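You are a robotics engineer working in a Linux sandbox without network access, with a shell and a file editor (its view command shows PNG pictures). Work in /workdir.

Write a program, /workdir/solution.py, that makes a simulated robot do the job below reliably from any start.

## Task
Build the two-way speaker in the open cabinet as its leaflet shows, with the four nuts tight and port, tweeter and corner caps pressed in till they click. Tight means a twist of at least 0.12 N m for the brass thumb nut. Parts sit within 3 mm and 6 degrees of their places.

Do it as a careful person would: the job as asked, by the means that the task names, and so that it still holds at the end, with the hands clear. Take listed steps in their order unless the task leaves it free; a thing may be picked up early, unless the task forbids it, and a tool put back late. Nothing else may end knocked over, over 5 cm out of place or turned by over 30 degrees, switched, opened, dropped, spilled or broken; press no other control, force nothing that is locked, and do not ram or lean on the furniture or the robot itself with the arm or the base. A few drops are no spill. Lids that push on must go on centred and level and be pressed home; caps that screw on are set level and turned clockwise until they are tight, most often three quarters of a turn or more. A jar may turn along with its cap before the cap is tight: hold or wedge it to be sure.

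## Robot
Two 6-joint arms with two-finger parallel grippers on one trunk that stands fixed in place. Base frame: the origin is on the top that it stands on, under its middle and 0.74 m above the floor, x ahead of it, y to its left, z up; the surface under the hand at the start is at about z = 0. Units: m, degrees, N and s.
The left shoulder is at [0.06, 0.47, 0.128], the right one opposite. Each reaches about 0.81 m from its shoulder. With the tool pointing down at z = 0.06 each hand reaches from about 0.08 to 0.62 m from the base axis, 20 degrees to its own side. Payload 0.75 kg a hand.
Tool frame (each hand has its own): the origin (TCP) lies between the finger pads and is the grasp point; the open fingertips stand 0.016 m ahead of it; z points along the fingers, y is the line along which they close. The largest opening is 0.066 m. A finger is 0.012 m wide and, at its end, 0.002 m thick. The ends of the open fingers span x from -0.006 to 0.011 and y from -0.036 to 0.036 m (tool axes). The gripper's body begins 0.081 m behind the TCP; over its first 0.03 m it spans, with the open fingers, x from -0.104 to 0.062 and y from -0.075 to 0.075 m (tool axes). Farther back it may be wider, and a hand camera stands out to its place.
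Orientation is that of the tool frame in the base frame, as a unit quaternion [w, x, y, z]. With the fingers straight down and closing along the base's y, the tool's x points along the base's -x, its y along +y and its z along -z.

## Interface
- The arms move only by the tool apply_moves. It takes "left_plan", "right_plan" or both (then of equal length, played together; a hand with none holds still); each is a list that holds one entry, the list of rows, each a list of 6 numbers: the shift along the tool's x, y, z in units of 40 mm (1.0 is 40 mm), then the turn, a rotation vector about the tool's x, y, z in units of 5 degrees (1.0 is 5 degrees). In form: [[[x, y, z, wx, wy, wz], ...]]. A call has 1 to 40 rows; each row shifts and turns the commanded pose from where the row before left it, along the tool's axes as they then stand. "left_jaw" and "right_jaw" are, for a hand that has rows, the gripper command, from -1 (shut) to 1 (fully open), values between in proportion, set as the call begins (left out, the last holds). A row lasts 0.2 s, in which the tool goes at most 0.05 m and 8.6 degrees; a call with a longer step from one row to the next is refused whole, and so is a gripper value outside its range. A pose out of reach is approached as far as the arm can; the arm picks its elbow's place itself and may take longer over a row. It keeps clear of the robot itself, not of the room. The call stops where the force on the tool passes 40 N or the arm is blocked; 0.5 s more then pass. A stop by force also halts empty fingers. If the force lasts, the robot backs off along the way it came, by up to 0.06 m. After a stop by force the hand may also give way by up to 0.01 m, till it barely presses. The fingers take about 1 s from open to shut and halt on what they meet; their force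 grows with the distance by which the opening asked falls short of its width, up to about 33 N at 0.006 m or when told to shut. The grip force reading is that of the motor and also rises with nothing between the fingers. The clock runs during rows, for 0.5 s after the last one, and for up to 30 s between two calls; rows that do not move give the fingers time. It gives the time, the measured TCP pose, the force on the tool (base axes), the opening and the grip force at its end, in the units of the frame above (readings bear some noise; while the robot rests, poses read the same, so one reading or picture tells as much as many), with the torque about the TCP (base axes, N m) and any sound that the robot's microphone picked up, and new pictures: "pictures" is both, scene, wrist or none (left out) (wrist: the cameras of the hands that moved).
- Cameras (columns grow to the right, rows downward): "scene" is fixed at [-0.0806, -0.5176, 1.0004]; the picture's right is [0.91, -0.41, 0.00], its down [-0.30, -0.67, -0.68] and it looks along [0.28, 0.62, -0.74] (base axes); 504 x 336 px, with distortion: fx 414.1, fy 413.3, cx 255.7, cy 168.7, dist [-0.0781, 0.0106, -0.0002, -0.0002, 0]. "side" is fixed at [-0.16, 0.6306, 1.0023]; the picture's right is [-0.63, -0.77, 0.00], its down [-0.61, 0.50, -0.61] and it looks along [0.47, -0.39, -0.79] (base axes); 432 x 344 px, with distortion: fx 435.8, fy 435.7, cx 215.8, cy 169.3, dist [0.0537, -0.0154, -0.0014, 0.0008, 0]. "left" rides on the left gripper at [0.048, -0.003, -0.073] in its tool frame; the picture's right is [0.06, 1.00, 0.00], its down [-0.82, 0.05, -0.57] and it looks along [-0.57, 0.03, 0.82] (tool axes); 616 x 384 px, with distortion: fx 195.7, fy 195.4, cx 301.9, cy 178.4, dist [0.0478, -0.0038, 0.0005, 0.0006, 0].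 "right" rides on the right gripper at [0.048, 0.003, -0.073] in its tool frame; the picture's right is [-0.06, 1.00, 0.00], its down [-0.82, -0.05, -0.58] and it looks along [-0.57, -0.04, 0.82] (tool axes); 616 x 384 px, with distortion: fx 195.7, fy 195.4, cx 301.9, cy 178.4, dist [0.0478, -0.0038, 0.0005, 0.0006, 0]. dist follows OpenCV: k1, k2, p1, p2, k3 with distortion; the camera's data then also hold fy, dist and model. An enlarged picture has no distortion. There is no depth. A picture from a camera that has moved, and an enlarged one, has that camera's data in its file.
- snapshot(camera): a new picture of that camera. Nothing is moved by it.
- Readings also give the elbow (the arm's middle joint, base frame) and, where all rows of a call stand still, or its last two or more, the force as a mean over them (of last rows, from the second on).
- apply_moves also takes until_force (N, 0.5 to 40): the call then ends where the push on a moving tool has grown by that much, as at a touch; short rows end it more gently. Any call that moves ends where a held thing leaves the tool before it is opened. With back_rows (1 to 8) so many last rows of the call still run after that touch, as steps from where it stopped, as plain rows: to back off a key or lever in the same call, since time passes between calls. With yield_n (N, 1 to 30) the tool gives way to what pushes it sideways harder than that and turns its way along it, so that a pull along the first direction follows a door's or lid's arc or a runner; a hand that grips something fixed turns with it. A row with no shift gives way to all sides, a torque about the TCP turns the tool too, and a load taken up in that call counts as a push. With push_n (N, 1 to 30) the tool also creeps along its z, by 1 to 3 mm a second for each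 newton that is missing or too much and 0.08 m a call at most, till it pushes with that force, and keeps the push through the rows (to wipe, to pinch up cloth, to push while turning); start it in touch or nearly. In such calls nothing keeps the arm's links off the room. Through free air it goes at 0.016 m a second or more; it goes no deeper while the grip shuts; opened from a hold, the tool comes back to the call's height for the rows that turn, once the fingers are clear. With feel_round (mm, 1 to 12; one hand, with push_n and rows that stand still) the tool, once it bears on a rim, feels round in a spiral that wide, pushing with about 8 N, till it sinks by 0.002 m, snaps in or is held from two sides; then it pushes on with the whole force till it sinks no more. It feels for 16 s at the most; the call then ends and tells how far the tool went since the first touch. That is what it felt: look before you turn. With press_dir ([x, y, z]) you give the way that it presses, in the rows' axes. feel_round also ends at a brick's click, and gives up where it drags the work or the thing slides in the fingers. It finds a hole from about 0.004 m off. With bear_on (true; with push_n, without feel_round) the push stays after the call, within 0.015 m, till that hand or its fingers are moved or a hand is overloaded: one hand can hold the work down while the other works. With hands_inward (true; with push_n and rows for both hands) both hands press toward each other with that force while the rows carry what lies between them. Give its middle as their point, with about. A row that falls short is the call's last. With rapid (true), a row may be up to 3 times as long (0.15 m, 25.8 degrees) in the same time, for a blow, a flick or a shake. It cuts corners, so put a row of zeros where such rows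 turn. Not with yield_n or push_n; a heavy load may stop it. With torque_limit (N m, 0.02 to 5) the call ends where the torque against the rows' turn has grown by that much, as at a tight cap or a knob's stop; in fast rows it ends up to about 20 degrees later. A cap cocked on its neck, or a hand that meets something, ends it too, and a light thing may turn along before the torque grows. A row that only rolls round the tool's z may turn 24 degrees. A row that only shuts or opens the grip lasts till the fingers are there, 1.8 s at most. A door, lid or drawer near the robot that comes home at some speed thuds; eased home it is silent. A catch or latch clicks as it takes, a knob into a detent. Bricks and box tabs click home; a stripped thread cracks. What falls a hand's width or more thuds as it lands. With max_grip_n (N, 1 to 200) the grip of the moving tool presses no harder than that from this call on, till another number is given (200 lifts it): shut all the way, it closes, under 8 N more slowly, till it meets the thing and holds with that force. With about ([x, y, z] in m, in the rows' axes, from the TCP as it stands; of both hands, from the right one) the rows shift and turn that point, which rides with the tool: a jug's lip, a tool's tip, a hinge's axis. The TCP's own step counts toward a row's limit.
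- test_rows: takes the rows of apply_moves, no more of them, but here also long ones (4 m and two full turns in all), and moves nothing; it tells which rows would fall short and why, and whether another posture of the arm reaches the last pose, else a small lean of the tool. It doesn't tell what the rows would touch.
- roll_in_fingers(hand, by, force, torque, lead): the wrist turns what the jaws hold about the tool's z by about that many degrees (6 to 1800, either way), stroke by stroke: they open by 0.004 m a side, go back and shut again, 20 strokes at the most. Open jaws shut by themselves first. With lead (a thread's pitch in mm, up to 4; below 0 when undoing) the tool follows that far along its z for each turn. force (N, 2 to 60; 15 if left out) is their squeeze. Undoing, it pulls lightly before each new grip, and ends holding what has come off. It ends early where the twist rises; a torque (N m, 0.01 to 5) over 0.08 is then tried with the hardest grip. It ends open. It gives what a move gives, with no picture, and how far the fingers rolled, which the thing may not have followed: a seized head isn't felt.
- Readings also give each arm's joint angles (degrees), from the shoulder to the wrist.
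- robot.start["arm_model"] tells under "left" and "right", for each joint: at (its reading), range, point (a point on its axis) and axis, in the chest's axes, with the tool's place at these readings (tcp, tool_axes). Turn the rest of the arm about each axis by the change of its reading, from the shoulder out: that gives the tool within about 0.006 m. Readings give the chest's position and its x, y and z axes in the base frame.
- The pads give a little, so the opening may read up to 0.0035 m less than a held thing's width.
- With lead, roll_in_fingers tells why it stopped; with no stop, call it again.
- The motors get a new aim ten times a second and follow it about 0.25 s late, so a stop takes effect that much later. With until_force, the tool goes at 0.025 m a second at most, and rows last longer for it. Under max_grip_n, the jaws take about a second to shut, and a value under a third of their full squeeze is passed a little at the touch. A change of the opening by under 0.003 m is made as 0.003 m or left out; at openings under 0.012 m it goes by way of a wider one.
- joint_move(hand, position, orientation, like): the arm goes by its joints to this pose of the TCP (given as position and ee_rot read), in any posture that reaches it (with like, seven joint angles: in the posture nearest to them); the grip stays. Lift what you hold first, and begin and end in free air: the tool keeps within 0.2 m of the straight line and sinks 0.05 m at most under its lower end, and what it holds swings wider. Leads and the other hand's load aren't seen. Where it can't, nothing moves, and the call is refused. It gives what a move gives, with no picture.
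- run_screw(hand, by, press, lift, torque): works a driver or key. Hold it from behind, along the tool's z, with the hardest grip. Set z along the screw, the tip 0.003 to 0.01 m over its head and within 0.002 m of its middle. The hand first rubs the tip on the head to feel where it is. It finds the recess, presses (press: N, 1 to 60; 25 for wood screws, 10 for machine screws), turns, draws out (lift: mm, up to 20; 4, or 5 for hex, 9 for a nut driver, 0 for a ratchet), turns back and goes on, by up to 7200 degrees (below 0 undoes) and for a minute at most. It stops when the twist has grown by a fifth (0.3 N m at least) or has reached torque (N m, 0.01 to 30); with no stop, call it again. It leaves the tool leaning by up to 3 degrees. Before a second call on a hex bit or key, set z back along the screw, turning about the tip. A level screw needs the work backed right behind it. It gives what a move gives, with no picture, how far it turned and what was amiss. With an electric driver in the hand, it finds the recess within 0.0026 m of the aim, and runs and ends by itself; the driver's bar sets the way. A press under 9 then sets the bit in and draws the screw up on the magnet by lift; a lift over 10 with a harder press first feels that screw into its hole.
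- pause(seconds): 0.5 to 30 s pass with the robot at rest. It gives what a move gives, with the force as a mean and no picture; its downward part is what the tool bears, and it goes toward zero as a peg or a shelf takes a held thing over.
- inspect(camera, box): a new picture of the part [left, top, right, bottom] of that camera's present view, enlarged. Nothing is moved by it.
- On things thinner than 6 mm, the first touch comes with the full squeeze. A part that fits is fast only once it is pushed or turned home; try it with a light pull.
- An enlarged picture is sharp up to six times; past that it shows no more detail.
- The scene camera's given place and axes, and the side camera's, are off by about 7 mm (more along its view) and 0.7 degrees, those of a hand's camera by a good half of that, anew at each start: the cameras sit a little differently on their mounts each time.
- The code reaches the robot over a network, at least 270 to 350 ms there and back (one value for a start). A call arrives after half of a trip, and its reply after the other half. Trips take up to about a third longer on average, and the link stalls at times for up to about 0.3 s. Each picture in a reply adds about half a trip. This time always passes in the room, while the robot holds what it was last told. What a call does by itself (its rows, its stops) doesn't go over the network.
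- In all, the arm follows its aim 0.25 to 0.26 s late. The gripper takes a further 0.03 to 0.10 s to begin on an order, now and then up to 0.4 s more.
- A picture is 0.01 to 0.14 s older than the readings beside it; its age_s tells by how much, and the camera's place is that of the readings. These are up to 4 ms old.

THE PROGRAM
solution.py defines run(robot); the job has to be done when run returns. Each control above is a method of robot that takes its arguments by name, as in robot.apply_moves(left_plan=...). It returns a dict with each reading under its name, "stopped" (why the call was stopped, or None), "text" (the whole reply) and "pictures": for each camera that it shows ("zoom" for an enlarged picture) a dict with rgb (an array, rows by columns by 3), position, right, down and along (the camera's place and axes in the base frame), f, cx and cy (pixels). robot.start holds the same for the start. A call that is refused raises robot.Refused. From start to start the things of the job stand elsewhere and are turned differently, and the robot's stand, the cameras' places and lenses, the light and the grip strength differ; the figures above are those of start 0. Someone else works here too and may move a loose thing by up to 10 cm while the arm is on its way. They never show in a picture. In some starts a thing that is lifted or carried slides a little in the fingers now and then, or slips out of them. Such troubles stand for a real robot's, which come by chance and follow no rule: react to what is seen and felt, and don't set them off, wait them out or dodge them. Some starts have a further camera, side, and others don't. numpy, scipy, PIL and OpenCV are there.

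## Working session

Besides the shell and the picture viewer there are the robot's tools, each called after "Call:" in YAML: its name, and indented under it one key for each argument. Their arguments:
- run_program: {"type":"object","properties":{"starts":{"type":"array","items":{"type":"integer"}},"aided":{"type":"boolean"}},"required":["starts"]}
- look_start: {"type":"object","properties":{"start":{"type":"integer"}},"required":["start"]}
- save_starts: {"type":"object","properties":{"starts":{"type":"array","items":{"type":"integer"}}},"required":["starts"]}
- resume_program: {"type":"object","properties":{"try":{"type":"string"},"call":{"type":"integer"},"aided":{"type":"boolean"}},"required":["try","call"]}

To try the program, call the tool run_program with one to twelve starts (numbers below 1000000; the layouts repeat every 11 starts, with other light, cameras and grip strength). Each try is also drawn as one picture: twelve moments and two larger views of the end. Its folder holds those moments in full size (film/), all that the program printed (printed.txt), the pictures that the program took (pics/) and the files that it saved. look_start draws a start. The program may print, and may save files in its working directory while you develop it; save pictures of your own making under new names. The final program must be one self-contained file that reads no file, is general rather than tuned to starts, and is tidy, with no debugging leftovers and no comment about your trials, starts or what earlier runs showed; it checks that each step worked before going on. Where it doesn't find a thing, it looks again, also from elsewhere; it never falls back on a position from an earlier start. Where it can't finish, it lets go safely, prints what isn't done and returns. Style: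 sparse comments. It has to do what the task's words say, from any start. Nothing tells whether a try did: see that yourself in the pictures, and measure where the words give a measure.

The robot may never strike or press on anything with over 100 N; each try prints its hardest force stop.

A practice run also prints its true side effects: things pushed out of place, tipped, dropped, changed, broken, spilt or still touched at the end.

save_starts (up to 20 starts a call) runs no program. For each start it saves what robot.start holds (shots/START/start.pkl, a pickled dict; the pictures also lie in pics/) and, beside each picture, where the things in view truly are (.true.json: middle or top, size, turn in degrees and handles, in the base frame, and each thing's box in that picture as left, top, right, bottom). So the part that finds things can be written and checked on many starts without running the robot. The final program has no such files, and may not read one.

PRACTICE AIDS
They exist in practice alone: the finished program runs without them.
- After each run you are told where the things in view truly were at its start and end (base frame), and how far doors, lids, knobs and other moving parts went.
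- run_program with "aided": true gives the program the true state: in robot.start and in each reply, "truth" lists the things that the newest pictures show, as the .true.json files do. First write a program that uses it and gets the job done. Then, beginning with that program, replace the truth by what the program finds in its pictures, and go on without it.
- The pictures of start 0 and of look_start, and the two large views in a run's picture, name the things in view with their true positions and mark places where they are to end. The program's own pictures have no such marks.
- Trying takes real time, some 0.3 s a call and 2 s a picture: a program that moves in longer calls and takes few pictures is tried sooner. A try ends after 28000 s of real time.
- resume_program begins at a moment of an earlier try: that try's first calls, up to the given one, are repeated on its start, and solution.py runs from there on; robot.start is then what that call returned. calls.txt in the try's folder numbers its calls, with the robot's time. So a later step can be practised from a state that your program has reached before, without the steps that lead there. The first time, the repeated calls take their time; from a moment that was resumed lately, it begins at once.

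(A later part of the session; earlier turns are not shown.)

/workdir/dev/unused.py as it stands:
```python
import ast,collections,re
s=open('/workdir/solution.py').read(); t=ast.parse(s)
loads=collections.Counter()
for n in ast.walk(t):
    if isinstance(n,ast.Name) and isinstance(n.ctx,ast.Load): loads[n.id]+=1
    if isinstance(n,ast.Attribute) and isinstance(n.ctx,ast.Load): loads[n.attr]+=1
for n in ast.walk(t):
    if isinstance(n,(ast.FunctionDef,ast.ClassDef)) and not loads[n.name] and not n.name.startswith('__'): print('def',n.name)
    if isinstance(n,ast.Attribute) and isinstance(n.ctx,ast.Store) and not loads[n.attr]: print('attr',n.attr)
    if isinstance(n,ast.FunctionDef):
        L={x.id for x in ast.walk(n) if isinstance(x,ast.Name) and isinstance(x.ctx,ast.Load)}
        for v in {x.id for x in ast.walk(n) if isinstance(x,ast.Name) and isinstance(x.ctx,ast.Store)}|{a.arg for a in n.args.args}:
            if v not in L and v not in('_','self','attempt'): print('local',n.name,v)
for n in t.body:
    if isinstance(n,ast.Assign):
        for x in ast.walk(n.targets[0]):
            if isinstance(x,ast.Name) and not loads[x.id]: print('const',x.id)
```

```bash
cd /workdir && python3 dev/final.py; wc -l solution.py src/*.py; awk 'length>120 {print FILENAME": "FNR": "length}' solution.py | wc -l; python3 dev/unused.py; cat dev/final.py
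```

```text
2124 lines; longest 133
  2124 solution.py
   105 src/p0_geo.py
   195 src/p1_arm.py
   197 src/p2_view.py
   322 src/p3_parts.py
   118 src/p3b_spots.py
   241 src/p4_bench.py
   313 src/p5_scout.py
   295 src/p6_hands.py
   373 src/p7_build.py
  4283 total
33
def wrap
local cabinet_rim eye
def run
local model eye
local calibrate dropped
local press_home step
local screw_on stroke
import glob, re, ast
s = ''.join(open(f).read() for f in sorted(glob.glob('/workdir/src/p*.py')))
s = ''.join(l for l in s.splitlines(True) if not re.match(r"\s*(log|keep)\('", l))
s = re.sub(r'\n+(# -{20,} .*)\n+', r'\n\n\n\1\n\n', s)
tree = ast.parse(s)
assert not [n.lineno for n in ast.walk(tree) if isinstance(n, ast.Call) and isinstance(n.func, ast.Name) and n.func.id in ('log', 'keep', 'open')]
open('/workdir/solution.py', 'w').write(s)
print(len(s.splitlines()), 'lines; longest', max(map(len, s.splitlines())))
```

```bash
cd /workdir && sed -n 1,520p solution.py
```

```text
"""Builds the two-way speaker. Lengths are in mm, angles in radians, poses are 4x4 matrices."""
from itertools import cycle

import cv2
import numpy as np
from scipy.optimize import least_squares
from scipy.spatial.transform import Rotation

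DEG = np.pi / 180
UP = np.array([0., 0., 1.])


class Trouble(Exception):
    """The job can't go on."""


class Setback(Trouble):
    """A step did not work, and can be tried again."""


# ---------------------------------------------------------------- geometry

def rot(vector):
    return cv2.Rodrigues(np.array(vector, float))[0]


def rotvec(R):
    sine = np.array([R[2, 1] - R[1, 2], R[0, 2] - R[2, 0], R[1, 0] - R[0, 1]]) / 2
    if np.trace(R) < 0:
        return Rotation.from_matrix(R).as_rotvec()
    return unit(sine) * np.arctan2(norm(sine), (np.trace(R) - 1) / 2)


def turn(axis, angle):
    i, j = (axis + 1) % 3, (axis + 2) % 3
    R = np.eye(3)
    R[i, i] = R[j, j] = np.cos(angle)
    R[j, i] = np.sin(angle)
    R[i, j] = -R[j, i]
    return R


def pose(p=(0, 0, 0), R=None):
    T = np.eye(4)
    T[:3, 3] = p
    if R is not None:
        T[:3, :3] = R
    return T


def flat(x, y, z=0., yaw=0.):
    return pose((x, y, z), turn(2, yaw))


def inv(T):
    return pose(-T[:3, :3].T @ T[:3, 3], T[:3, :3].T)


def app(T, points):
    return np.asarray(points, float) @ T[:3, :3].T + T[:3, 3]


def shifted(T, by):
    return pose(T[:3, 3] + by, T[:3, :3])


def nudged(T, step):
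    """T moved by a shift and a turn along its own axes."""
    return T @ pose(step[:3], rot(step[3:]))


def gap(A, B):
    """The step that nudges A into B."""
    D = inv(A) @ B
    return np.r_[D[:3, 3], rotvec(D[:3, :3])]


def norm(v):
    return np.linalg.norm(v, axis=-1)


def unit(v):
    return v / (norm(v)[..., None] + 1e-12)


def wrap(angle, period=2 * np.pi):
    return (angle + period / 2) % period - period / 2


def yaw_of(T):
    return np.arctan2(T[1, 0] - T[0, 1], T[0, 0] + T[1, 1])


def tilt_of(T):
    return np.arccos(np.clip(T[2, 2], -1, 1))


def levelled(T):
    return flat(T[0, 3], T[1, 3], 0, yaw_of(T))


def downward(yaw, pitch=0.):
    """Fingers down; the camera sits on the side opposite to yaw, and pitch swings the tips toward it."""
    return turn(2, yaw) @ np.diag([-1., 1., -1.]) @ turn(1, pitch)


# ---------------------------------------------------------------- arm

UPPER_ARM = np.array([59.55, 0., 300.])
FOREARM, HAND = 300., 200.
JOINT_RANGE = np.array([[-172, -100, 14, -100, 12, -172], [172, 67, 172, 100, 123, 172]]) * DEG
STIFFNESS = np.array([43., 265., 227., 10., 37., 10.]) * 1000
FULL_OPENING = 66.
TIP = 16.


def camera_pose(picture):
    U, _, V = np.linalg.svd(np.array([picture["right"], picture["down"], picture["along"]]).T)
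    return pose(np.array(picture["position"]) * 1000, U @ V)


class Arm:
    """One arm. Poses are true ones: the readings corrected by the calibrated base and joint offsets."""

    def __init__(self, robot, side):
        self.robot, self.side = robot, side
        self.sign = 1 if side == "left" else -1
        self.shoulder = np.array([60., 470. * self.sign, 128.])
        self.base, self.offset = np.eye(4), np.zeros(6)
        self.mount_samples = []
        self.sounds = ""
        self.read(robot.start)
        self.mount = self.stated_mount.copy()
        self.command = self.q.copy()
        self.held, self.grip, self.table = None, None, None

    def chain(self, q):
        """Tool pose and Jacobian."""
        m = self.sign
        R1 = turn(2, -m * q[0])
        R2 = R1 @ turn(1, q[1])
        R3 = R2 @ turn(1, q[2])
        R4 = R3 @ turn(2, -m * q[3])
        R5 = R4 @ turn(1, q[4])
        elbow = self.shoulder + R2 @ UPPER_ARM
        wrist = elbow + FOREARM * R3[:, 2]
        tcp = wrist + HAND * R5[:, 2]
        axes = np.array([-m * UP, R1[:, 1], R1[:, 1], -m * R3[:, 2], R4[:, 1], -m * R5[:, 2]])
        levers = tcp - np.array([self.shoulder, self.shoulder, elbow, wrist, wrist, wrist])
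        return pose(tcp, R5 @ turn(2, -m * q[5])), np.r_[np.cross(axes, levers).T, axes.T]

    def angles(self, T):
        w = T[:3, 3] - HAND * T[:3, 2] - self.shoulder
        upper, crook = norm(UPPER_ARM), np.arctan2(UPPER_ARM[0], UPPER_ARM[2])
        bend = np.arccos(np.clip((w @ w - upper ** 2 - FOREARM ** 2) / (2 * upper * FOREARM), -1, 1))
        swing = np.arctan2(w[1], w[0])
        lift = np.arctan2(norm(w[:2]), w[2]) - np.arctan2(FOREARM * np.sin(bend), upper + FOREARM * np.cos(bend))
        M = (turn(2, swing) @ turn(1, lift + bend)).T @ T[:3, :3]
        return np.array([-self.sign * swing, lift - crook, bend + crook, -self.sign * np.arctan2(M[1, 2], M[0, 2]),
                         np.arccos(np.clip(M[2, 2], -1, 1)), -self.sign * np.arctan2(M[2, 1], -M[2, 0])])

    def joints(self, T):
        return self.angles(inv(self.base) @ T) - self.offset

    def place(self, q):
        return self.base @ self.chain(q + self.offset)[0]

    def reaches(self, T, spare=0.):
        q = self.joints(T)
        stretched = min(q[2], q[2] + self.offset[2]) < 22 * DEG + spare
        return not stretched and bool(((q > JOINT_RANGE[0] + spare) & (q < JOINT_RANGE[1] - spare)).all())

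    def bearing(self, point):
        return np.arctan2(point[1] - self.shoulder[1], point[0] - self.shoulder[0])

    @property
    def tool(self):
        return self.place(self.q)

    def read(self, reply):
        q = np.array(reply[self.side + "_joint angles"])[[0, 1, 3, 4, 5, 6]] * DEG
        w, x, y, z = reply[self.side + "_ee_rot"]
        seen = pose(np.array(reply[self.side + "_position"]) * 1000, Rotation.from_quat([x, y, z, w]).as_matrix())
        T, J = self.chain(q)
        miss = np.r_[seen[:3, 3] - T[:3, 3], rotvec(seen[:3, :3] @ T[:3, :3].T)]
        weight = 1 / np.array([.12] * 3 + [.06 * DEG] * 3)
        self.q = q + np.linalg.lstsq(np.r_[J * weight[:, None], np.eye(6) / (.045 * DEG)],
                                     np.r_[miss * weight, np.zeros(6)], rcond=None)[0]
        self.opening = reply[self.side + "_opening"] * 1000
        self.reply = reply
        self.sounds += str(reply.get("heard") or "")
        if self.side in reply["pictures"]:
            self.mount_samples.append(inv(self.chain(self.q)[0]) @ camera_pose(reply["pictures"][self.side]))
            first = self.mount_samples[0]
            self.stated_mount = nudged(first, np.mean([gap(first, M) for M in self.mount_samples], 0))

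    def play(self, q):
        """Friction makes each joint trail its command: the middle and half the width of that lag."""
        far = (norm(self.chain(q)[0][:2, 3] - self.shoulder[:2]) - 350) / 100
        return (np.array([0, -.545 - .41 * far, .07 + .175 * far, 0, -.1 * far, 0]) * DEG,
                np.array([.14, .85 + .18 * far, .39, .16, .22, .17]) * DEG)

    def resync(self):
        self.command = self.q + self.play(self.q)[0]

    def send(self, commands, opening=None, **options):
        """Plays joint commands, one row each. Returns why the robot stopped, if it did."""
        rows, before = [], self.chain(self.command)[0]
        for previous, command in zip([self.command] + commands, commands):
            step = gap(before, self.chain(command)[0])
            parts = int(max(norm(step[:3]) / 46, norm(step[3:]) / (8 * DEG))) + 1
            for k in range(1, parts + 1):
                after = self.chain(previous + (command - previous) * k / parts)[0]
                step = gap(before, after)
                rows.append(np.round(np.r_[step[:3] / 40, step[3:] / (5 * DEG)], 6).tolist())
                before = after
        if opening is not None:
            options[self.side + "_jaw"] = float(np.clip(2 * opening / FULL_OPENING - 1, -1, 1))
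        self.command = commands[-1]
        return self.run_rows(rows, options)

    def run_rows(self, rows, options):
        for k in range(0, len(rows), 40):
            self.read(self.robot.apply_moves(**{self.side + "_plan": [rows[k:k + 40]]}, **options))
            if self.reply["stopped"]:
                self.resync()
                if self.held and "left the tool" in self.reply["stopped"]:
                    raise Setback(f"the {self.held.kind.name} slipped out of the fingers")
                return self.reply["stopped"]
        return None

    def drive(self, path, rest=0, free=True, **options):
        """Follows joint positions, taking up the play wherever a joint turns back."""
        start, at, command = self.q.copy(), self.q.copy(), self.command.copy()
        way, commands = np.zeros(6), []
        for q in path:
            moves = abs(q - at) > .04 * DEG
            way[moves] = np.sign(q - at)[moves]
            at[moves] = q[moves]
            middle, half = self.play(q)
            command = np.where(way != 0, at + middle + way * half, command)
            commands.append(command)
        stopped = self.send(commands + [command] * rest, **options)
        if free and not stopped:
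            middle, half = self.play(self.q)
            lag = np.clip(self.command - self.q, middle - half, middle + half)
            moved = (way != 0) & (abs(self.q - start) > .12 * DEG)
            self.command = self.q + np.where(moved, middle + way * half, lag)
        return stopped

    def along(self, poses, **options):
        return self.drive([self.joints(T) for T in poses], **options)

    def line(self, goal, pace=15., **options):
        return self.along(between(self.tool, goal, pace), **options)

    def settle(self, goal, point=(0, 0, TIP), within=.6, drop=5., tries=4):
        """Brings a point that rides with the tool to its place. Returns the sideways miss.

        The joints follow best while they keep their direction, so every trim is part of a slow descent."""
        for attempt in range(tries):
            for height, pace in ((drop, 5.), (drop * .45, .9), (0, .8)):
                if self.line(shifted(goal, height * UP), pace, rest=1):
                    return np.inf
            miss = app(goal, point) - app(self.tool, point)
            if norm(miss[:2]) < within * (1 + .2 * attempt) and abs(miss[2]) < 2:
                break
            drop = min(drop, 4.)
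        return norm(miss[:2])

    def press(self, force, rows=6, rest=2):
        """Bears straight down with about that many newtons more than now."""
        J = self.chain(self.q + self.offset)[1]
        extra = J[:3].T @ (-force * UP) / STIFFNESS
        return self.send([self.command + extra * min(k / rows, 1) for k in range(1, rows + rest + 1)])

    def roll(self, angle, pace, **options):
        """Turns the last joint alone, clockwise as seen from behind the hand, by at most pace in a row."""
        count = int(abs(angle) / pace) + 1
        rows = [[0, 0, 0, 0, 0, float(angle / count / (5 * DEG))]] * count
        self.command = self.command - [0, 0, 0, 0, 0, self.sign * angle]
        return self.run_rows(rows, options)

    def relax(self):
        """Takes the load off whatever the hand bears on."""
        neutral = self.q + self.play(self.q)[0]
        self.send([self.command + (neutral - self.command) * k / 3 for k in (1, 2, 3)])

    def jaws(self, opening, **options):
        return self.send([self.command], opening=opening, **options)


def between(A, B, pace):
    """Poses on the straight way from A to B, at most pace mm apart."""
    spin = rotvec(A[:3, :3].T @ B[:3, :3])
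    count = int(max(norm(B[:3, 3] - A[:3, 3]) / pace, norm(spin) / (min(pace / 3, 6) * DEG))) + 1
    return [pose(A[:3, 3] + (B[:3, 3] - A[:3, 3]) * k / count, A[:3, :3] @ rot(spin * k / count))
            for k in range(1, count + 1)]


# ---------------------------------------------------------------- pictures and edge fitting

class View:
    """A picture and where it was taken from."""

    def __init__(self, picture, arm=None):
        self.image = picture["rgb"]
        self.size = np.array(self.image.shape[1::-1])
        self.f = np.array([picture["f"], picture.get("fy", picture["f"])])
        self.centre = np.array([picture["cx"], picture["cy"]], float)
        self.k = np.array(picture.get("dist", np.zeros(5)), float)
        self.stated = camera_pose(picture)
        self.arm, self.blurs, self.screens = arm, {}, []
        if arm:
            self.opening = arm.opening

    @property
    def q(self):
        return self.arm.angles(self.stated @ inv(self.arm.stated_mount))

    @property
    def tool(self):
        return self.arm.place(self.q)

    @property
    def eye(self):
        return self.tool @ self.arm.mount if self.arm else self.stated

    def blurred(self, sigma):
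        sigma = 2 ** max(round(np.log2(sigma / .8)), 0) * .8
        if sigma not in self.blurs:
            self.blurs[sigma] = cv2.GaussianBlur(self.image.astype(np.float32), (0, 0), sigma)
        return self.blurs[sigma]

    def sample(self, pixels, sigma):
        grid = pixels.astype(np.float32).reshape(-1, pixels.shape[-2], 2)
        colours = cv2.remap(self.blurred(sigma), grid, None, cv2.INTER_LINEAR, borderMode=cv2.BORDER_REPLICATE)
        return colours.reshape(pixels.shape[:-1] + (3,))

    def project(self, X):
        z = np.maximum(X[..., 2], 1.)
        x, y = X[..., 0] / z, X[..., 1] / z
        if self.k.any():
            k, r = self.k, np.minimum(x * x + y * y, 6)
            gain = 1 + k[0] * r + k[1] * r * r
            x, y = (x * gain + 2 * k[2] * x * y + k[3] * (r + 2 * x * x),
                    y * gain + k[2] * (r + 2 * y * y) + 2 * k[3] * x * y)
        return np.stack([x, y], -1) * self.f + self.centre

    def hide(self, points):
        """Notes that something with these corners stands in the way."""
        self.screens.append(app(inv(self.eye), points))

    def shows(self, X, past_fingers=True):
        """Which points, given in the camera's frame, are in the picture and behind neither fingers nor screens."""
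        pixels = self.project(X)
        seen = (X[..., 2] > 20) & (pixels > 2).all(-1) & (pixels < self.size - 3).all(-1)
        outlines = list(self.screens)
        if self.arm and past_fingers:
            outlines += [app(inv(self.arm.mount), finger_outline(self.opening, side)) for side in (-1, 1)]
        slope = X[..., :2] / np.maximum(X[..., 2:], 1.)
        for corners in outlines:
            hull = cv2.convexHull((corners[:, :2] / corners[:, 2:]).astype(np.float32))[:, 0]
            sides = unit(np.roll(hull, -1, 0) - hull)
            normals = np.c_[sides[:, 1], -sides[:, 0]]
            seen &= (slope @ normals.T - (hull * normals).sum(1)).max(-1) > (.012 if self.arm else .002)
        return seen


def finger_outline(opening, side):
    points = np.array([[8.2, 0, 16], [8.2, 1.6, 16], [-1.8, 0, 16], [-30, 6, -58], [15.6, 18, -21],
                       [15.6, 250, -21], [-30, 250, -58], [15, 6, -58]])
    return (points + [0, opening / 2, 0]) * [1, side, 1]


def image_frame(view, T, edges):
    """Pixels of edge points, the normals that point to their inner side, and the tangents."""
    X = app(T, edges[:, :3])
    pixels = view.project(X)
    tangents = unit(view.project(X + .1 * edges[:, 3:6] @ T[:3, :3].T) - pixels)
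    normals = np.c_[-tangents[:, 1], tangents[:, 0]]
    inward = view.project(X + .1 * edges[:, 6:9] @ T[:3, :3].T) - pixels
    return pixels, normals * np.where((normals * inward).sum(1) < 0, -1, 1)[:, None], tangents


def contrast(change, edges):
    """Colour change across edges: along each edge's own colour direction, or in any direction if it has none."""
    wanted = edges[:, None, 9:12]
    return np.where(wanted.any(-1), (change * wanted).sum(-1), norm(change) / 1.7)


def visible_edges(view, T, model):
    edges = model(inv(T)[:3, 3])
    return edges[view.shows(app(T, edges[:, :3]), getattr(model, "past_fingers", True))]


def find_edges(view, T, edges, reach):
    """The best edge within reach pixels of each point, and whether there is one."""
    pixels, normals, tangents = image_frame(view, T, edges)
    step = max(1., reach / 8)
    count = int(np.ceil(reach / step)) + 2
    offsets = np.arange(-count, count + 1) * step
    scan = pixels[:, None] + offsets[:, None] * normals[:, None]
    profile = sum(view.sample(scan + k * step * tangents[:, None], .8 * step) for k in (-1.5, 0, 1.5)) / 3
    strength = contrast(profile[:, 2:] - profile[:, :-2], edges)
    middle = strength[:, 1:-1]
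    peaks = (middle >= strength[:, 2:]) & (middle >= strength[:, :-2]) & (middle > 2.5)
    score = np.sqrt(np.clip(middle, 0, 40)) * peaks * np.exp(-.8 * (offsets[2:-2] / reach) ** 2)
    rows, best = np.arange(len(edges)), score.argmax(1) + 1
    a, b, c = strength[rows, best - 1], strength[rows, best], strength[rows, best + 1]
    found = offsets[best + 1] + step * np.clip(.5 * (a - c) / np.minimum(a - 2 * b + c, -1e-6), -1, 1)
    return pixels + found[:, None] * normals, normals, score.max(1) > 0


class Fit:
    """A pose, the share of the model's edges that were found there (rough: or close by), and how firmly they fix it."""

    def __init__(self, T, share=0., count=0, information=None, rough=0.):
        self.T, self.share, self.count, self.information, self.rough = T, share, count, information, rough


def merit(found):
    return found.count * (2.5 - 1.5 / found.share) if found.count else -999


def fit(views, model, guess, spread, reach=3., frames=None, start=None):
    """Lays a model's edges onto the pictures. spread is how far the pose may stray from the guess, per axis."""
    frames = frames or [inv(view.eye) for view in views]
    T, prior = guess if start is None else start, np.diag(1 / np.asarray(spread, float) ** 2)
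    for width in (reach, reach / 2, reach / 4, 0, 0):
        matches, total = [], 0
        for view, frame in zip(views, frames):
            edges = visible_edges(view, frame @ T, model)
            if len(edges) < 4:
                continue
            scale = view.f[0] / np.median(app(frame @ T, edges[:, :3])[:, 2])
            span = max(width * scale, .45 * scale, 2.)
            found, normals, good = find_edges(view, frame @ T, edges, span)
            matches.append((view, frame, edges[good, :3], found[good], normals[good], span, max(.7, .25 * scale)))
            total += len(edges)
        if sum(len(match[2]) for match in matches) < 8:
            return Fit(T)
        for _ in range(3):
            information, pull, inliers, near = np.zeros((6, 6)), np.zeros(6), 0, 0
            for view, frame, points, found, normals, span, slack in matches:
                C = frame @ T
                X = app(C, points)
                pixels = view.project(X)
                miss = ((found - pixels) * normals).sum(1)
                slope = np.stack([((view.project(X + .1 * C[:3, k]) - pixels) * normals).sum(1) * 10
                                  for k in range(3)], 1)
                J = np.c_[slope, np.cross(points, slope)]
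                weight = 1 / (1 + (miss / max(slack * .6, span / 5)) ** 2) / slack ** 2
                information += J.T @ (J * weight[:, None])
                pull += J.T @ (miss * weight)
                inliers += int((abs(miss) < slack).sum())
                near += int((abs(miss) < 2.2 * slack).sum())
            T = nudged(T, np.linalg.solve(information + prior, pull - prior @ gap(guess, T)))
    return Fit(T, inliers / total, inliers, information, near / total)


def hunt(view, model, guess, spread, frame=None, keep=3, draws=700):
    """A random search for poses whose edges show in the picture. Returns the few best ones."""
    frame = inv(view.eye) if frame is None else frame
    edges = visible_edges(view, frame @ guess, model)
    if len(edges) < 8:
        return [guess]
    edges = edges[::len(edges) // 110 + 1]
    scale = view.f[0] / np.median(app(frame @ guess, edges[:, :3])[:, 2])
    stray = max(max(spread[:2]), spread[5] * norm(edges[:, :2]).mean() * (spread[5] > 0))
    random, steps, C = np.random.default_rng(0), np.zeros((1, 6)), frame @ guess
    for shrink in (1, .4, .2, .1):
        blur = float(np.clip(stray * shrink * scale / 5, 1, 2.5 * scale + 1))
        noise = random.normal(size=(draws * (2 if shrink == 1 else 1), 6)) * spread * shrink
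        steps = np.r_[steps, steps[random.integers(len(steps), size=len(noise))] + noise]
        turns = (C[:3, :3] @ Rotation.from_rotvec(steps[:, 3:]).as_matrix()).astype(np.float32)
        X = (turns @ edges[:, :3].T).transpose(2, 0, 1) + app(C, steps[:, :3])
        pixels = view.project(X)
        tangents = unit(view.project(X + .1 * (turns @ edges[:, 3:6].T).transpose(2, 0, 1)) - pixels)
        inward = view.project(X + .1 * (turns @ edges[:, 6:9].T).transpose(2, 0, 1)) - pixels
        across = unit(inward - tangents * (inward * tangents).sum(-1, keepdims=True)) * 1.2 * blur
        change = view.sample(pixels + across, blur) - view.sample(pixels - across, blur)
        score = np.tanh(contrast(change, edges) / 14).mean(0) - .01 * ((steps / spread) ** 2).sum(1) / 2
        steps = steps[np.argsort(-score)[:20]]
    poses = []
    for T in (nudged(guess, step) for step in steps):
        if all(norm(app(T, edges[:, :3]) - app(other, edges[:, :3])).max() > 1.5 for other in poses):
            poses.append(T)
    return poses[:keep]


def locate(views, model, guess, spread, reach=2., frames=None):
    spread = np.asarray(spread, float)
    starts = [guess] + hunt(views[0], model, guess, spread, frames and frames[0])
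    return max((fit(views, model, guess, spread, reach, frames, T) for T in starts), key=lambda found: found.share)


# ---------------------------------------------------------------- the parts

# An edge is a row: point, tangent, inward direction, and the colour change on going inward (zero: any change).
ANY = np.zeros(3)
LIGHTER = np.array([.33, .34, .33])
YELLOWER = np.array([.9, .3, -1.2])
REDDER = np.array([1., -.3, -.8])
GREENER = np.array([-1., 1., -.3])

PINS = [(x, y) for y in (-100., 100.) for x in (-60., 60.)]
STUDS = [(x, y - 40) for y in (-38., 38.) for x in (-38., 38.)]
WOOFER_HOLE, TWEETER_HOLE, PORT_HOLE = (0., -40.), (-28., 62.), (32., 62.)
FRONT = 88.8


def segment(a, b, inward, tint, count):
    a, b = np.array(a, float), np.array(b, float)
    points = a + (np.arange(count)[:, None] + .5) / count * (b - a)
    return np.c_[points, np.tile(np.r_[unit(b - a), inward, tint], (count, 1))]


def rim(shape, z, tint, at=(0, 0), count=32, trim=0.):
    """The edge of a level disc (shape is its radius) or rectangle (its half sides)."""
```

```bash
cd /workdir && cat src/p3_parts.py src/p3b_spots.py
```

```text
# ---------------------------------------------------------------- the parts

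# An edge is a row: point, tangent, inward direction, and the colour change on going inward (zero: any change).
ANY = np.zeros(3)
LIGHTER = np.array([.33, .34, .33])
YELLOWER = np.array([.9, .3, -1.2])
REDDER = np.array([1., -.3, -.8])
GREENER = np.array([-1., 1., -.3])

PINS = [(x, y) for y in (-100., 100.) for x in (-60., 60.)]
STUDS = [(x, y - 40) for y in (-38., 38.) for x in (-38., 38.)]
WOOFER_HOLE, TWEETER_HOLE, PORT_HOLE = (0., -40.), (-28., 62.), (32., 62.)
FRONT = 88.8


def segment(a, b, inward, tint, count):
    a, b = np.array(a, float), np.array(b, float)
    points = a + (np.arange(count)[:, None] + .5) / count * (b - a)
    return np.c_[points, np.tile(np.r_[unit(b - a), inward, tint], (count, 1))]


def rim(shape, z, tint, at=(0, 0), count=32, trim=0.):
    """The edge of a level disc (shape is its radius) or rectangle (its half sides)."""
    if np.isscalar(shape):
        angles = np.arange(count) * 2 * np.pi / count
        out = np.c_[np.cos(angles), np.sin(angles), np.zeros(count)]
        edges = np.c_[shape * out, np.cross(UP, out), -out, np.tile(tint, (count, 1))]
    else:
        x, y = shape
        across = max(int(count * x / (x + y) / 2), 3)
        edges = np.vstack([segment((trim - x, s * y, 0), (x - trim, s * y, 0), (0, -s, 0), tint, across)
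                           for s in (-1, 1)] +
                          [segment((s * x, trim - y, 0), (s * x, y - trim, 0), (-s, 0, 0), tint,
                                   max(count // 2 - across, 3)) for s in (-1, 1)])
    edges[:, :3] += (*at, z)
    return edges


def facing(edges, eye):
    """Whether the outer side of the upright wall at each edge is turned to the eye."""
    return ((eye - edges[:, :3]) * edges[:, 6:9]).sum(1) < 0


def flanks(radius, bottom, top, eye, tint, at=(0, 0), count=5):
    """The two sides of an upright cylinder's outline."""
    to_eye = eye[:2] - at
    if norm(to_eye) < radius + .35 * abs(eye[2] - top) * min(1, 3 / (top - bottom)):
        return np.zeros((0, 12))
    angles = np.arctan2(to_eye[1], to_eye[0]) + np.array([-1, 1]) * np.arccos(radius / norm(to_eye))
    return np.vstack([segment((*(at + radius * out), bottom), (*(at + radius * out), top), (*-out, 0), tint, count)
                      for out in np.c_[np.cos(angles), np.sin(angles)]])


def solid(shape, bottom, top, eye, tint, at=(0, 0), count=32, trim=0., crease=False):
    """The outline of a disc or box, and if asked the crease between its top and its sides."""
    upper, lower = rim(shape, top, tint, at, count, trim), rim(shape, bottom, tint, at, count, trim)
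    near = facing(upper, eye)
    upper[near, 9:12] = ANY
    edges = [upper if crease else upper[~near], lower[near]]
    if np.isscalar(shape) and top - bottom > 4:
        edges.append(flanks(shape, bottom, top, eye, tint, at, 3))
    return np.vstack(edges)


def rounded(shape, height, radius, eye, tint):
    """The outline of a box with rounded edges. Short upright edges are left out: shadows blur them."""
    middle, half = UP * height / 2, np.r_[shape, height / 2] - radius
    axes, edges = np.diag(half), []
    for k, i, j in [(0, 1, 2), (1, 2, 0)] + [(2, 0, 1)] * (height > 35):
        for a, b in ((-1, -1), (-1, 1), (1, -1), (1, 1)):
            if (a * (eye - middle)[i] > half[i]) != (b * (eye - middle)[j] > half[j]):
                centre, along = middle + a * axes[i] + b * axes[j], axes[k] * (1 - 1 / half[k])
                edges.append(segment(centre - along, centre + along, ANY, tint, int(2 + half[k] / 2)))
    edges = np.vstack(edges)
    inward = unit(np.cross(edges[:, 3:6], eye - edges[:, :3]))
    inward *= np.sign((inward * (middle - edges[:, :3])).sum(1))[:, None]
    edges[:, :3] -= radius * inward
    edges[:, 6:9] = inward
    return edges


def covered(edges, eye, shape, z, at=(0, 0)):
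    """Whether the sight line to each edge passes through a level disc or rectangle above it."""
    points = edges[:, :3]
    hit = points[:, :2] + (eye - points)[:, :2] * (z - points[:, 2:]) / (eye[2] - points[:, 2:]) - at
    inside = norm(hit) < shape if np.isscalar(shape) else (abs(hit) < shape).all(1)
    return inside & (points[:, 2] < z)


def beside(edges, eye, shape, z, at=(0, 0)):
    return edges[~covered(edges, eye, shape, z, at)]


def bore(radius, bottom, top, eye, tint, at=(0, 0), count=32):
    """The outline of what is seen through a hole."""
    upper, lower = rim(radius, top, tint, at, count), rim(radius, bottom, tint, at, count)
    return np.vstack([upper[facing(upper, eye)], lower[covered(lower, eye, radius - .1, top, at)]])


def finger_edges(opening):
    def model(eye):
        edges = []
        for side in (-1, 1):
            half = opening / 2
            edges += [segment((8.23, side * (half + 1.53), 16), (15.4, side * (half + 17.5), -20), (-1, 0, 0),
                              -LIGHTER, 16),
                      segment((8.23, side * (half - .07), 16), (-1.8, side * (half - .07), 16), (0, side, 0),
                              -LIGHTER, 8),
                      segment((-1.8, side * (half - .07), 16), (-16.04, side * (half + 3.93), -24), (0, side, 0),
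                              -LIGHTER, 16)]
        return np.vstack(edges)
    model.past_fingers = False
    return model


def cabinet_rim(eye):
    return np.vstack([rim((69.9, 109.8), 80, YELLOWER, count=80, trim=12), rim((61., 101.), 80, -LIGHTER, count=80, trim=12)])


def cabinet_edges(eye):
    inner = []
    for side in (-1, 1):
        inner += [rim(6.2, 12, -YELLOWER, (side * 39, -48), 12),
                  rim((21.1, 33.1), 14.6, -LIGHTER, (side * 26, 60), 20, 3),
                  rim((24.2, 36.2), 14.6, LIGHTER, (side * 26, 60), 20, 5)]
    inner = np.vstack(inner)
    return np.vstack([cabinet_rim(eye), inner[covered(inner, eye, (60, 100), 80)]])


def baffle_edges(eye):
    holes = [(40., WOOFER_HOLE, 48), (17.5, TWEETER_HOLE, 24), (16.4, PORT_HOLE, 24)]
    return np.vstack([solid((70., 110.), 0, 8, eye, -YELLOWER, count=72, trim=4)] +
                     [bore(radius, 0, 8, eye, YELLOWER, at, count) for radius, at, count in holes])


def board_edges(eye):
    plate = np.vstack([solid((46., 28.), 0, 1.6, eye, GREENER, count=64, trim=2)] +
                      [bore(3.26, 0, 1.6, eye, -GREENER, (x, 0), 12) for x in (-39, 39)])
    return np.vstack([beside(beside(plate, eye, 18, 24.5), eye, 18, 13), solid(17., 22.65, 24.5, eye, ANY)])


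def foam(shape, height):
    return lambda eye: rounded(shape, height, 2.5, eye, .5 * LIGHTER - .6 * YELLOWER)


def batten(shape, height):
    return lambda eye: rounded(shape, height, 2.3, eye, REDDER)


def tweeter_edges(eye):
    lower = rim(24.95, 15.5, ANY)
    return np.vstack([rim(24.95, 22.5, -YELLOWER), lower[facing(lower, eye)], rim(14.85, 23.5, -LIGHTER)])


def port_edges(eye):
    tube = np.vstack([solid(15.7, 1, 37, eye, -LIGHTER), flanks(15.7, 4, 24, eye, -LIGHTER)])
    throat = rim(13.4, 44.2, YELLOWER)
    return np.vstack([rim(20.93, 48.1, -YELLOWER), beside(tube, eye, 22, 40), throat[~facing(throat, eye)]])


def woofer_edges(eye):
    return np.vstack([beside(rim((46.9, 46.9), 45, ANY, count=64, trim=2), eye, 42.5, 49),
                      solid(41.75, 45, 49, eye, -LIGHTER), beside(rim(32.6, 45.2, YELLOWER), eye, 12, 52)] +
                     [rim(3.33, 45, ANY, (x, y + 40), 12) for x, y in STUDS])


def washer_edges(eye):
    return np.vstack([solid(8., 0, 5, eye, REDDER, crease=True), rim(3.3, 5, -LIGHTER, count=12)])


def nut_edges(eye):
    return np.vstack([solid(10.6, 3.2, 12, eye, .7 * YELLOWER + .4 * LIGHTER, crease=True), rim(2.8, 12, -LIGHTER, count=12)])


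def cap_edges(eye):
    return solid(9., 0, 12.1, eye, -YELLOWER)


def stud_edges(eye):
    centre, angles = UP * 105.5, np.linspace(-1.3, 1.3, 14)[:, None]
    side = unit(np.cross(UP, eye))
    out = np.cos(angles) * unit(np.cross(eye - centre, side)) + np.sin(angles) * side
    tip = np.c_[centre + 2.5 * out, unit(np.cross(eye - centre, out)), -out, np.zeros((14, 3))]
    return np.vstack([tip, flanks(2.5, 97, 105.5, eye, ANY, count=9)])


def pin_edges(eye):
    shoulder = rim(3., 94.8, ANY, count=20)
    return np.vstack([rim(1.7, 97, ANY, count=16), shoulder[~facing(shoulder, eye)], flanks(3., 89, 94.8, eye, ANY)])


def plain(model):
    """The model for any background: its edges may change colour in any way."""
    return lambda eye: model(eye) * (np.arange(12) < 9)


def moved(model, T):
    """The model of something that stands at T."""
    def placed(eye):
        edges = model(app(inv(T), eye))
        return np.c_[app(T, edges[:, :3]), edges[:, 3:6] @ T[:3, :3].T, edges[:, 6:9] @ T[:3, :3].T, edges[:, 9:]]
    return placed


def stacked(cylinders, rings, tint):
    """The model, from any side, of cylinders (radius, bottom, top) on one axis with these rings (radius, z) as edges."""
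    circles = np.vstack([rim(radius, z, ANY, count=int(12 * np.sqrt(radius))) for radius, z in rings])

    def depth(points, eye):
        ray, nearest = points - eye, np.full(len(points), np.inf)
        a, b = (ray[:, :2] ** 2).sum(1) + 1e-9, ray[:, :2] @ eye[:2]
        for radius, bottom, top in cylinders:
            root = b * b - a * (eye[:2] @ eye[:2] - radius ** 2)
            wall = (np.outer([-1, 1], np.sqrt(abs(root))) - b) / a
            ends = np.sort(np.outer([bottom - eye[2], top - eye[2]], 1 / (ray[:, 2] + 1e-9)), 0)
            enter, leave = np.maximum(wall[0], ends[0]), np.minimum(wall[1], ends[1])
            nearest = np.where((root > 0) & (enter < leave), np.minimum(nearest, enter), nearest)
        return (nearest - 1) * norm(ray)

    def model(eye):
        edges = np.vstack([circles] + [flanks(radius + .02, bottom, top, eye, ANY, count=int(2 + (top - bottom) / 3))
                                       for radius, bottom, top in cylinders])
        edges = edges[depth(edges[:, :3], eye) > -.5]
        side = unit(np.cross(edges[:, 3:6], eye - edges[:, :3]))
        this, that = (np.isfinite(depth(edges[:, :3] + by * side, eye)) for by in (.7, -.7))
        edges[:, 6:9] = np.where(this[:, None], side, -side)
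        edges[this != that, 9:12] = tint
        return edges
    return model


class Kind:
    """shape is a radius or two half sides. It looks the same after a turn by period (0: after any turn).

    The fingertips take it at hold, closing along that frame's y on a part of it that is width wide."""

    def __init__(self, name, shape, height, edges=None, period=0., count=0, hold=None, width=0.):
        self.name, self.shape, self.height, self.edges, self.period = name, shape, height, edges, period
        self.count, self.hold, self.width = count, hold, width
        self.part, self.stances, self.body, self.righted, self.likeness = self, [self], np.eye(4), None, edges

    def turns(self, fine=15 * DEG):
        return np.arange(0, 2 * np.pi - 1e-6, self.period or fine)

    def spins(self, fine=15 * DEG):
        """The turns of the hand at which it can be taken."""
        return self.turns(fine) if self.period <= np.pi else np.array([0, np.pi])

    def may_lie(self, body, shape, height, edges, period, hold, width):
        """Adds a way to lie after a fall. Tipping its +x side up brings the part to the stance that was added before."""
        stance = Kind(self.name, shape, height, edges, period, 0, pose(hold), width)
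        stance.part, stance.body, stance.righted = self, body, self.stances[-1]
        self.stances.append(stance)

    def may_roll(self, cylinders, rings, tint, *stances):
        """A round part may lie on its side or stand on its head. A stance is a lean, a height to hold at and a width."""
        self.likeness = stacked(cylinders, rings, tint)
        corners = np.array([(side * radius, 0, z) for radius, *ends in cylinders for z in ends for side in (-1, 1)])
        for lean, along, width in stances:
            R, on_side = turn(1, lean * DEG), lean < 180
            low, high = (corners @ R.T).min(0), (corners @ R.T).max(0)
            body = pose((-(low[0] + high[0]) / 2, 0, -low[2]), R)
            self.may_lie(body, ((high[0] - low[0]) / 2, self.shape) if on_side else self.shape, high[2] - low[2],
                         moved(self.likeness, body), 2 * np.pi * on_side,
                         app(body, (0, 0, along)) - 2.5 * on_side * UP, width)

    def may_topple(self, box, first, second):
        """A box may stand on an end, or lie on its third face. first and second are the holds for these."""
        (x, y), z = self.shape, self.height / 2
        middle = pose(-z * UP)
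        self.may_lie(pose(x * UP, turn(1, np.pi / 2)) @ middle, (z, y), 2 * x, box((z, y), 2 * x), np.pi, first, 2 * y)
        self.may_lie(pose(y * UP, turn(1, np.pi / 2) @ turn(2, np.pi / 2) @ turn(1, np.pi / 2)) @ middle, (x, z), 2 * y,
                     box((x, z), 2 * y), np.pi, second, 2 * z)


CABINET = Kind("cabinet", (70, 110), 97, cabinet_edges, 2 * np.pi)
BAFFLE = Kind("baffle", (70, 110), 28, baffle_edges, 2 * np.pi, 1, flat(-17, 21.9, 1.6, 15.35 * DEG), 48.3)
WOOFER = Kind("woofer", (47, 47), 56, woofer_edges, np.pi / 2, 1, flat(0, 0, 36), 20)
BOARD = Kind("crossover", (46, 28), 25, board_edges, np.pi, 1, flat(0, 0, 16), 34)
BLOCK = Kind("damping block", (32, 20), 30, foam((32, 20), 30), np.pi, 2, flat(0, 0, 22.5), 40)
BRACE = Kind("brace", (60.5, 6), 30, batten((60.5, 6), 30), np.pi, 1, flat(0, 0, 19), 12)
TWEETER = Kind("tweeter", 25., 27, tweeter_edges, 0, 1, flat(0, 0, 17), 50)
PORT = Kind("port", 21., 48, port_edges, 0, 1, flat(0, 0, 42), 42)
NUT = Kind("thumb nut", 10.6, 12, nut_edges, 0, 4, flat(0, 0, 5), 21.2)
WASHER = Kind("washer", 8., 5, washer_edges, 0, 4, flat(0, 0, 1.2), 16)
CAP = Kind("corner cap", 9., 13, cap_edges, 0, 4, flat(0, 0, 4.5), 18)
KIT = [BAFFLE, WOOFER, BOARD, BLOCK, BRACE, TWEETER, PORT, NUT, WASHER, CAP]

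BLOCK.may_topple(foam, (4, 0, 50), (14, 0, 26))
BRACE.may_topple(batten, (3, 0, 92), (34, 0, 5))
TWEETER.may_roll([(15.2, 0, 1.5), (16.7, 1.5, 15.5), (25, 15.5, 22.5), (8, 22.5, 28.5)],
                 [(15.2, 0), (25, 15.5), (25, 22.5), (14.85, 23)], -YELLOWER, (57, 16.5, 50), (90, 10, 33.4), (180, 10, 33.4))
PORT.may_roll([(15.7, 0, 40), (21, 40, 48)], [(15.7, 0), (13.4, 0), (21, 40), (21, 48)],
              -LIGHTER, (82.5, 41.5, 42), (180, 14, 31.4))
NUT.may_roll([(5.9, 0, 3.2), (10.6, 3.2, 12)], [(5.9, 0), (3.5, 0), (2.8, .45), (10.6, 3.2), (10.6, 12), (2.8, 12)],
             .7 * YELLOWER + .4 * LIGHTER, (90, 5.6, 21.2), (180, 7.6, 21.2))
CAP.may_roll([(9, 0, 12.3)], [(9, 0), (4.15, 0), (3.05, .45), (9, 12.3)], -YELLOWER, (90, 5.3, 18), (180, 7.6, 18))


class Thing:
    def __init__(self, kind, T, view=None):
        self.kind, self.T, self.view = kind, T, view
        self.height, self.failed, self.examined = kind.height, [], False

    def corners(self, T=None, margin=0.):
        """Points round its foot and its top."""
        shape = np.add(self.kind.shape, margin)
        ring = rim(shape, 0, ANY, count=8)[:, :2] * 1.08 if np.isscalar(shape) else \
            np.array([(x, y) for x in (-1, 0, 1) for y in (-1, 0, 1) if x or y]) * shape
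        return app(self.T if T is None else T, [(x, y, z) for z in (0, self.height) for x, y in ring])

    def distance(self, points):
        local, shape = app(inv(self.T), points), self.kind.shape
        if np.isscalar(shape):
            aside = norm(local[..., :2]) - shape
        else:
            beyond = abs(local[..., :2]) - shape
            aside = norm(np.maximum(beyond, 0)) + np.minimum(beyond.max(-1), 0)
        above = np.maximum(local[..., 2] - self.height, -local[..., 2])
        return np.hypot(np.maximum(aside, 0), np.maximum(above, 0)) + np.minimum(np.maximum(aside, above), 0)


# ---------------------------------------------------------------- finding things by their colours

# A paint is a range of lightness, red over green and green over blue, all as logarithms relative to the table.
WOOD = (-1.3, .05, .11), (.5, .25, .42)
DARK = (-9, -.2, -.3), (-.45, .02, -.04)
GREY = (-.5, -.17, -.32), (.5, -.03, -.11)
WHITE = (-.02, -.1, -.14), (.8, .02, -.025)
PAPER = (-.7, -.3, -.4), (.8, .02, -.035)
GREEN = (-1.5, -2, -.2), (.3, -.17, .6)
BRASS = (-1, -.12, .33), (.6, .21, 2)
ORANGE = (-1, .23, .1), (.6, 1, 2)
BEECH = (-.8, .11, .1), (.3, .23, .36)
GLARE = (.12, -.16, -.05), (.9, .2, .6)
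SHADOW = (-9, -1, -1), (-.35, 1, 2)


def outline(shape, at=(0, 0), count=16):
    return rim(shape, 0, ANY, at, count)[:, :2]


HOLES = np.vstack([outline(33., WOOFER_HOLE), outline(10., TWEETER_HOLE, 8), outline(10., PORT_HOLE, 8)])

# A pattern is a list of terms: paints, whether they must be there or not, a height, and points at that height.
PATTERNS = {
    CABINET: [([WOOD], 1, 80, np.r_[outline((62, 102), count=48), outline((35, 70), count=24)]),
              ([WOOD], -1, 80, outline((84, 124), count=48))],
    BOARD: [([GREEN], 1, 2, np.array([(x, y) for x in (-10, 0, 10) for y in (-24, 24)] +
                                     [(x, y) for x in (-42, 42) for y in (-8, 8)])),
            ([GREEN], -1, 2, outline((52, 34), count=32)), ([DARK, GREY], 1, 24, outline(11.))],
    BLOCK: [([WHITE], 1, 30, np.r_[outline((28, 16), count=24), outline((16, 6))]),
            ([WHITE], -1, 30, outline((41, 29), count=32))],
    BRACE: [([BEECH], 1, 30, outline((55, 2), count=48)), ([BEECH], -1, 30, outline((68, 24), count=48))],
    BAFFLE: [([DARK], 1, 20, np.r_[outline((65, 105), count=48), outline(46., WOOFER_HOLE)]), ([DARK], -1, 20, HOLES),
             ([DARK], -1, 20, outline((78, 118), count=48))],
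    TWEETER: [([GREY], 1, 22, outline(20.)), ([DARK], 1, 25, outline(8.)), ([GREY], -1, 22, outline(33.))],
    PORT: [([DARK], 1, 48, np.r_[outline(18.), outline(13.)]), ([DARK], -1, 48, outline(27.))],
    WOOFER: [([BRASS], 1, 42, outline(26.)), ([DARK], 1, 49, outline(38.)),
             ([GREY, WHITE], 1, 45, np.array([(a * x, b * y) for a in (-1, 1) for b in (-1, 1) for x, y in ((43, 30), (30, 43))]))],
    WASHER: [([ORANGE], 1, 5, outline(5.6)), ([ORANGE], -1, 5, outline(12.5))],
    NUT: [([BRASS, GLARE], 1, 12, outline(7.)), ([BRASS], -1, 12, outline(17.)), ([SHADOW, BRASS], 1, 12, np.zeros((1, 2)))],
    CAP: [([GREY], 1, 13, np.r_[outline(6.), outline(2.5, count=4)]), ([GREY, DARK], -1, 13, outline(16.))],
}
PATTERNS.update({
    stance: [(paints, 1, .6 * stance.height, outline(np.multiply(stance.shape, .5))),
             (paints, -1, .6 * stance.height, outline(np.add(stance.shape, 7 + stance.height / 4)))]
    for part, paints in ((BLOCK, [WHITE]), (BRACE, [BEECH]), (TWEETER, [GREY, DARK]), (PORT, [DARK]),
                         (NUT, [BRASS]), (CAP, [GREY])) for stance in part.stances[1:] if stance.height < 50})
WORKSPACE = (-20, -230), (730, 680)


def shades(colours):
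    r, g, b = np.moveaxis(np.log(colours + 8), -1, 0)
    return np.stack([(r + g + b) / 3, r - g, g - b], -1)


def painted(view, points, table, paints):
    """How well each point's colour fits one of the paints, from -1 to 1. Glare may have clipped a warm colour to white."""
    X = app(inv(view.eye), points)
    colours = view.sample(view.project(X), .8)
    clipped = np.clip((colours[..., 1:] - 238) / 14, 0, 1)
    shade = shades(colours) - table
    guesses = shade, shade + .6 * table * np.concatenate([np.zeros_like(shade[..., :1]), clipped], -1)
    inside = [(np.minimum(guess - low, high - guess) / (.1, .02, .025)).min(-1) for low, high in paints for guess in guesses]
    return np.clip(np.max(inside, 0), -1, 1) * view.shows(X)


def lattice(low, high, step):
    xs, ys = (np.arange(a, b, step, dtype=np.float32) for a, b in zip(low, high))
    return np.stack(np.meshgrid(xs, ys, np.float32(0), indexing="ij"), -1)[:, :, 0]


def table_shade(views):
    """The most common colour of the bench in these pictures."""
    grid = lattice((60, -200), (540, 420), 6)
    seen = []
    for view in views:
        X = app(inv(view.eye), grid)
        seen.append(shades(view.sample(view.project(X), .8))[view.shows(X)])
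    seen = np.concatenate(seen)
    scaled = seen[::len(seen) // 1500 + 1] / [.22, .025, .035]
    near = norm(scaled[:, None] - scaled) < 1
    lit = scaled[:, 0] > np.median(scaled[:, 0]) - .5
    return scaled[near[(near.sum(1) * lit).argmax()]].mean(0) * [.22, .025, .035]


def spots(view, table, kind, area=WORKSPACE, lift=0., most=8):
    """Where the kind's pattern shows in a picture: scores up to 1 and poses, the best first."""
    step = 2 if np.max(kind.shape) < 65 else 4
    margin = np.max(kind.shape) + 24
    low, high = np.array(area[0]) - margin, np.array(area[1]) + margin
    coarse = lattice(low, high, 20)
    coarse = coarse[view.shows(app(inv(view.eye), coarse + UP * lift))]
    if len(coarse) < 2:
        return []
    grid, layers = lattice(np.maximum(coarse.min(0)[:2] - 20, low), np.minimum(coarse.max(0)[:2] + 20, high), step), []
    for paints, sign, z, _ in PATTERNS[kind]:
        layers.append((sign * painted(view, grid + UP * (z + lift), table, paints)).astype(np.float32))
    yaws = np.arange(0, kind.period, min(6 / np.max(kind.shape), .2) * step / 2) if kind.period else [0.]
    scores = []
    for yaw in yaws:
        terms = []
        for layer, (_, _, _, points) in zip(layers, PATTERNS[kind]):
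            cells = np.rint(points @ turn(2, yaw)[:2, :2].T / step).astype(int)
            reach = abs(cells).max()
            kernel = np.zeros((2 * reach + 1,) * 2, np.float32)
            np.add.at(kernel, tuple((cells + reach).T), 1 / len(cells))
            terms.append(cv2.filter2D(layer, -1, kernel, borderType=cv2.BORDER_CONSTANT))
        scores.append((np.mean(terms, 0) + np.min(terms, 0)) / 2)
    best = np.max(scores, 0) * ((grid[..., :2] > area[0]) & (grid[..., :2] < area[1])).all(-1)
    found = []
    while len(found) < most and best.max() > .2:
        i, j = np.unravel_index(best.argmax(), best.shape)
        near = norm(grid - grid[i, j]) < 1.5 * np.min(kind.shape) + 8
        x, y, _ = grid[near & (best > best[i, j] - .04)].mean(0)
        found.append((best[i, j], flat(x, y, lift, yaws[np.argmax([score[i, j] for score in scores])])))
        best[near] = 0
    return found
```

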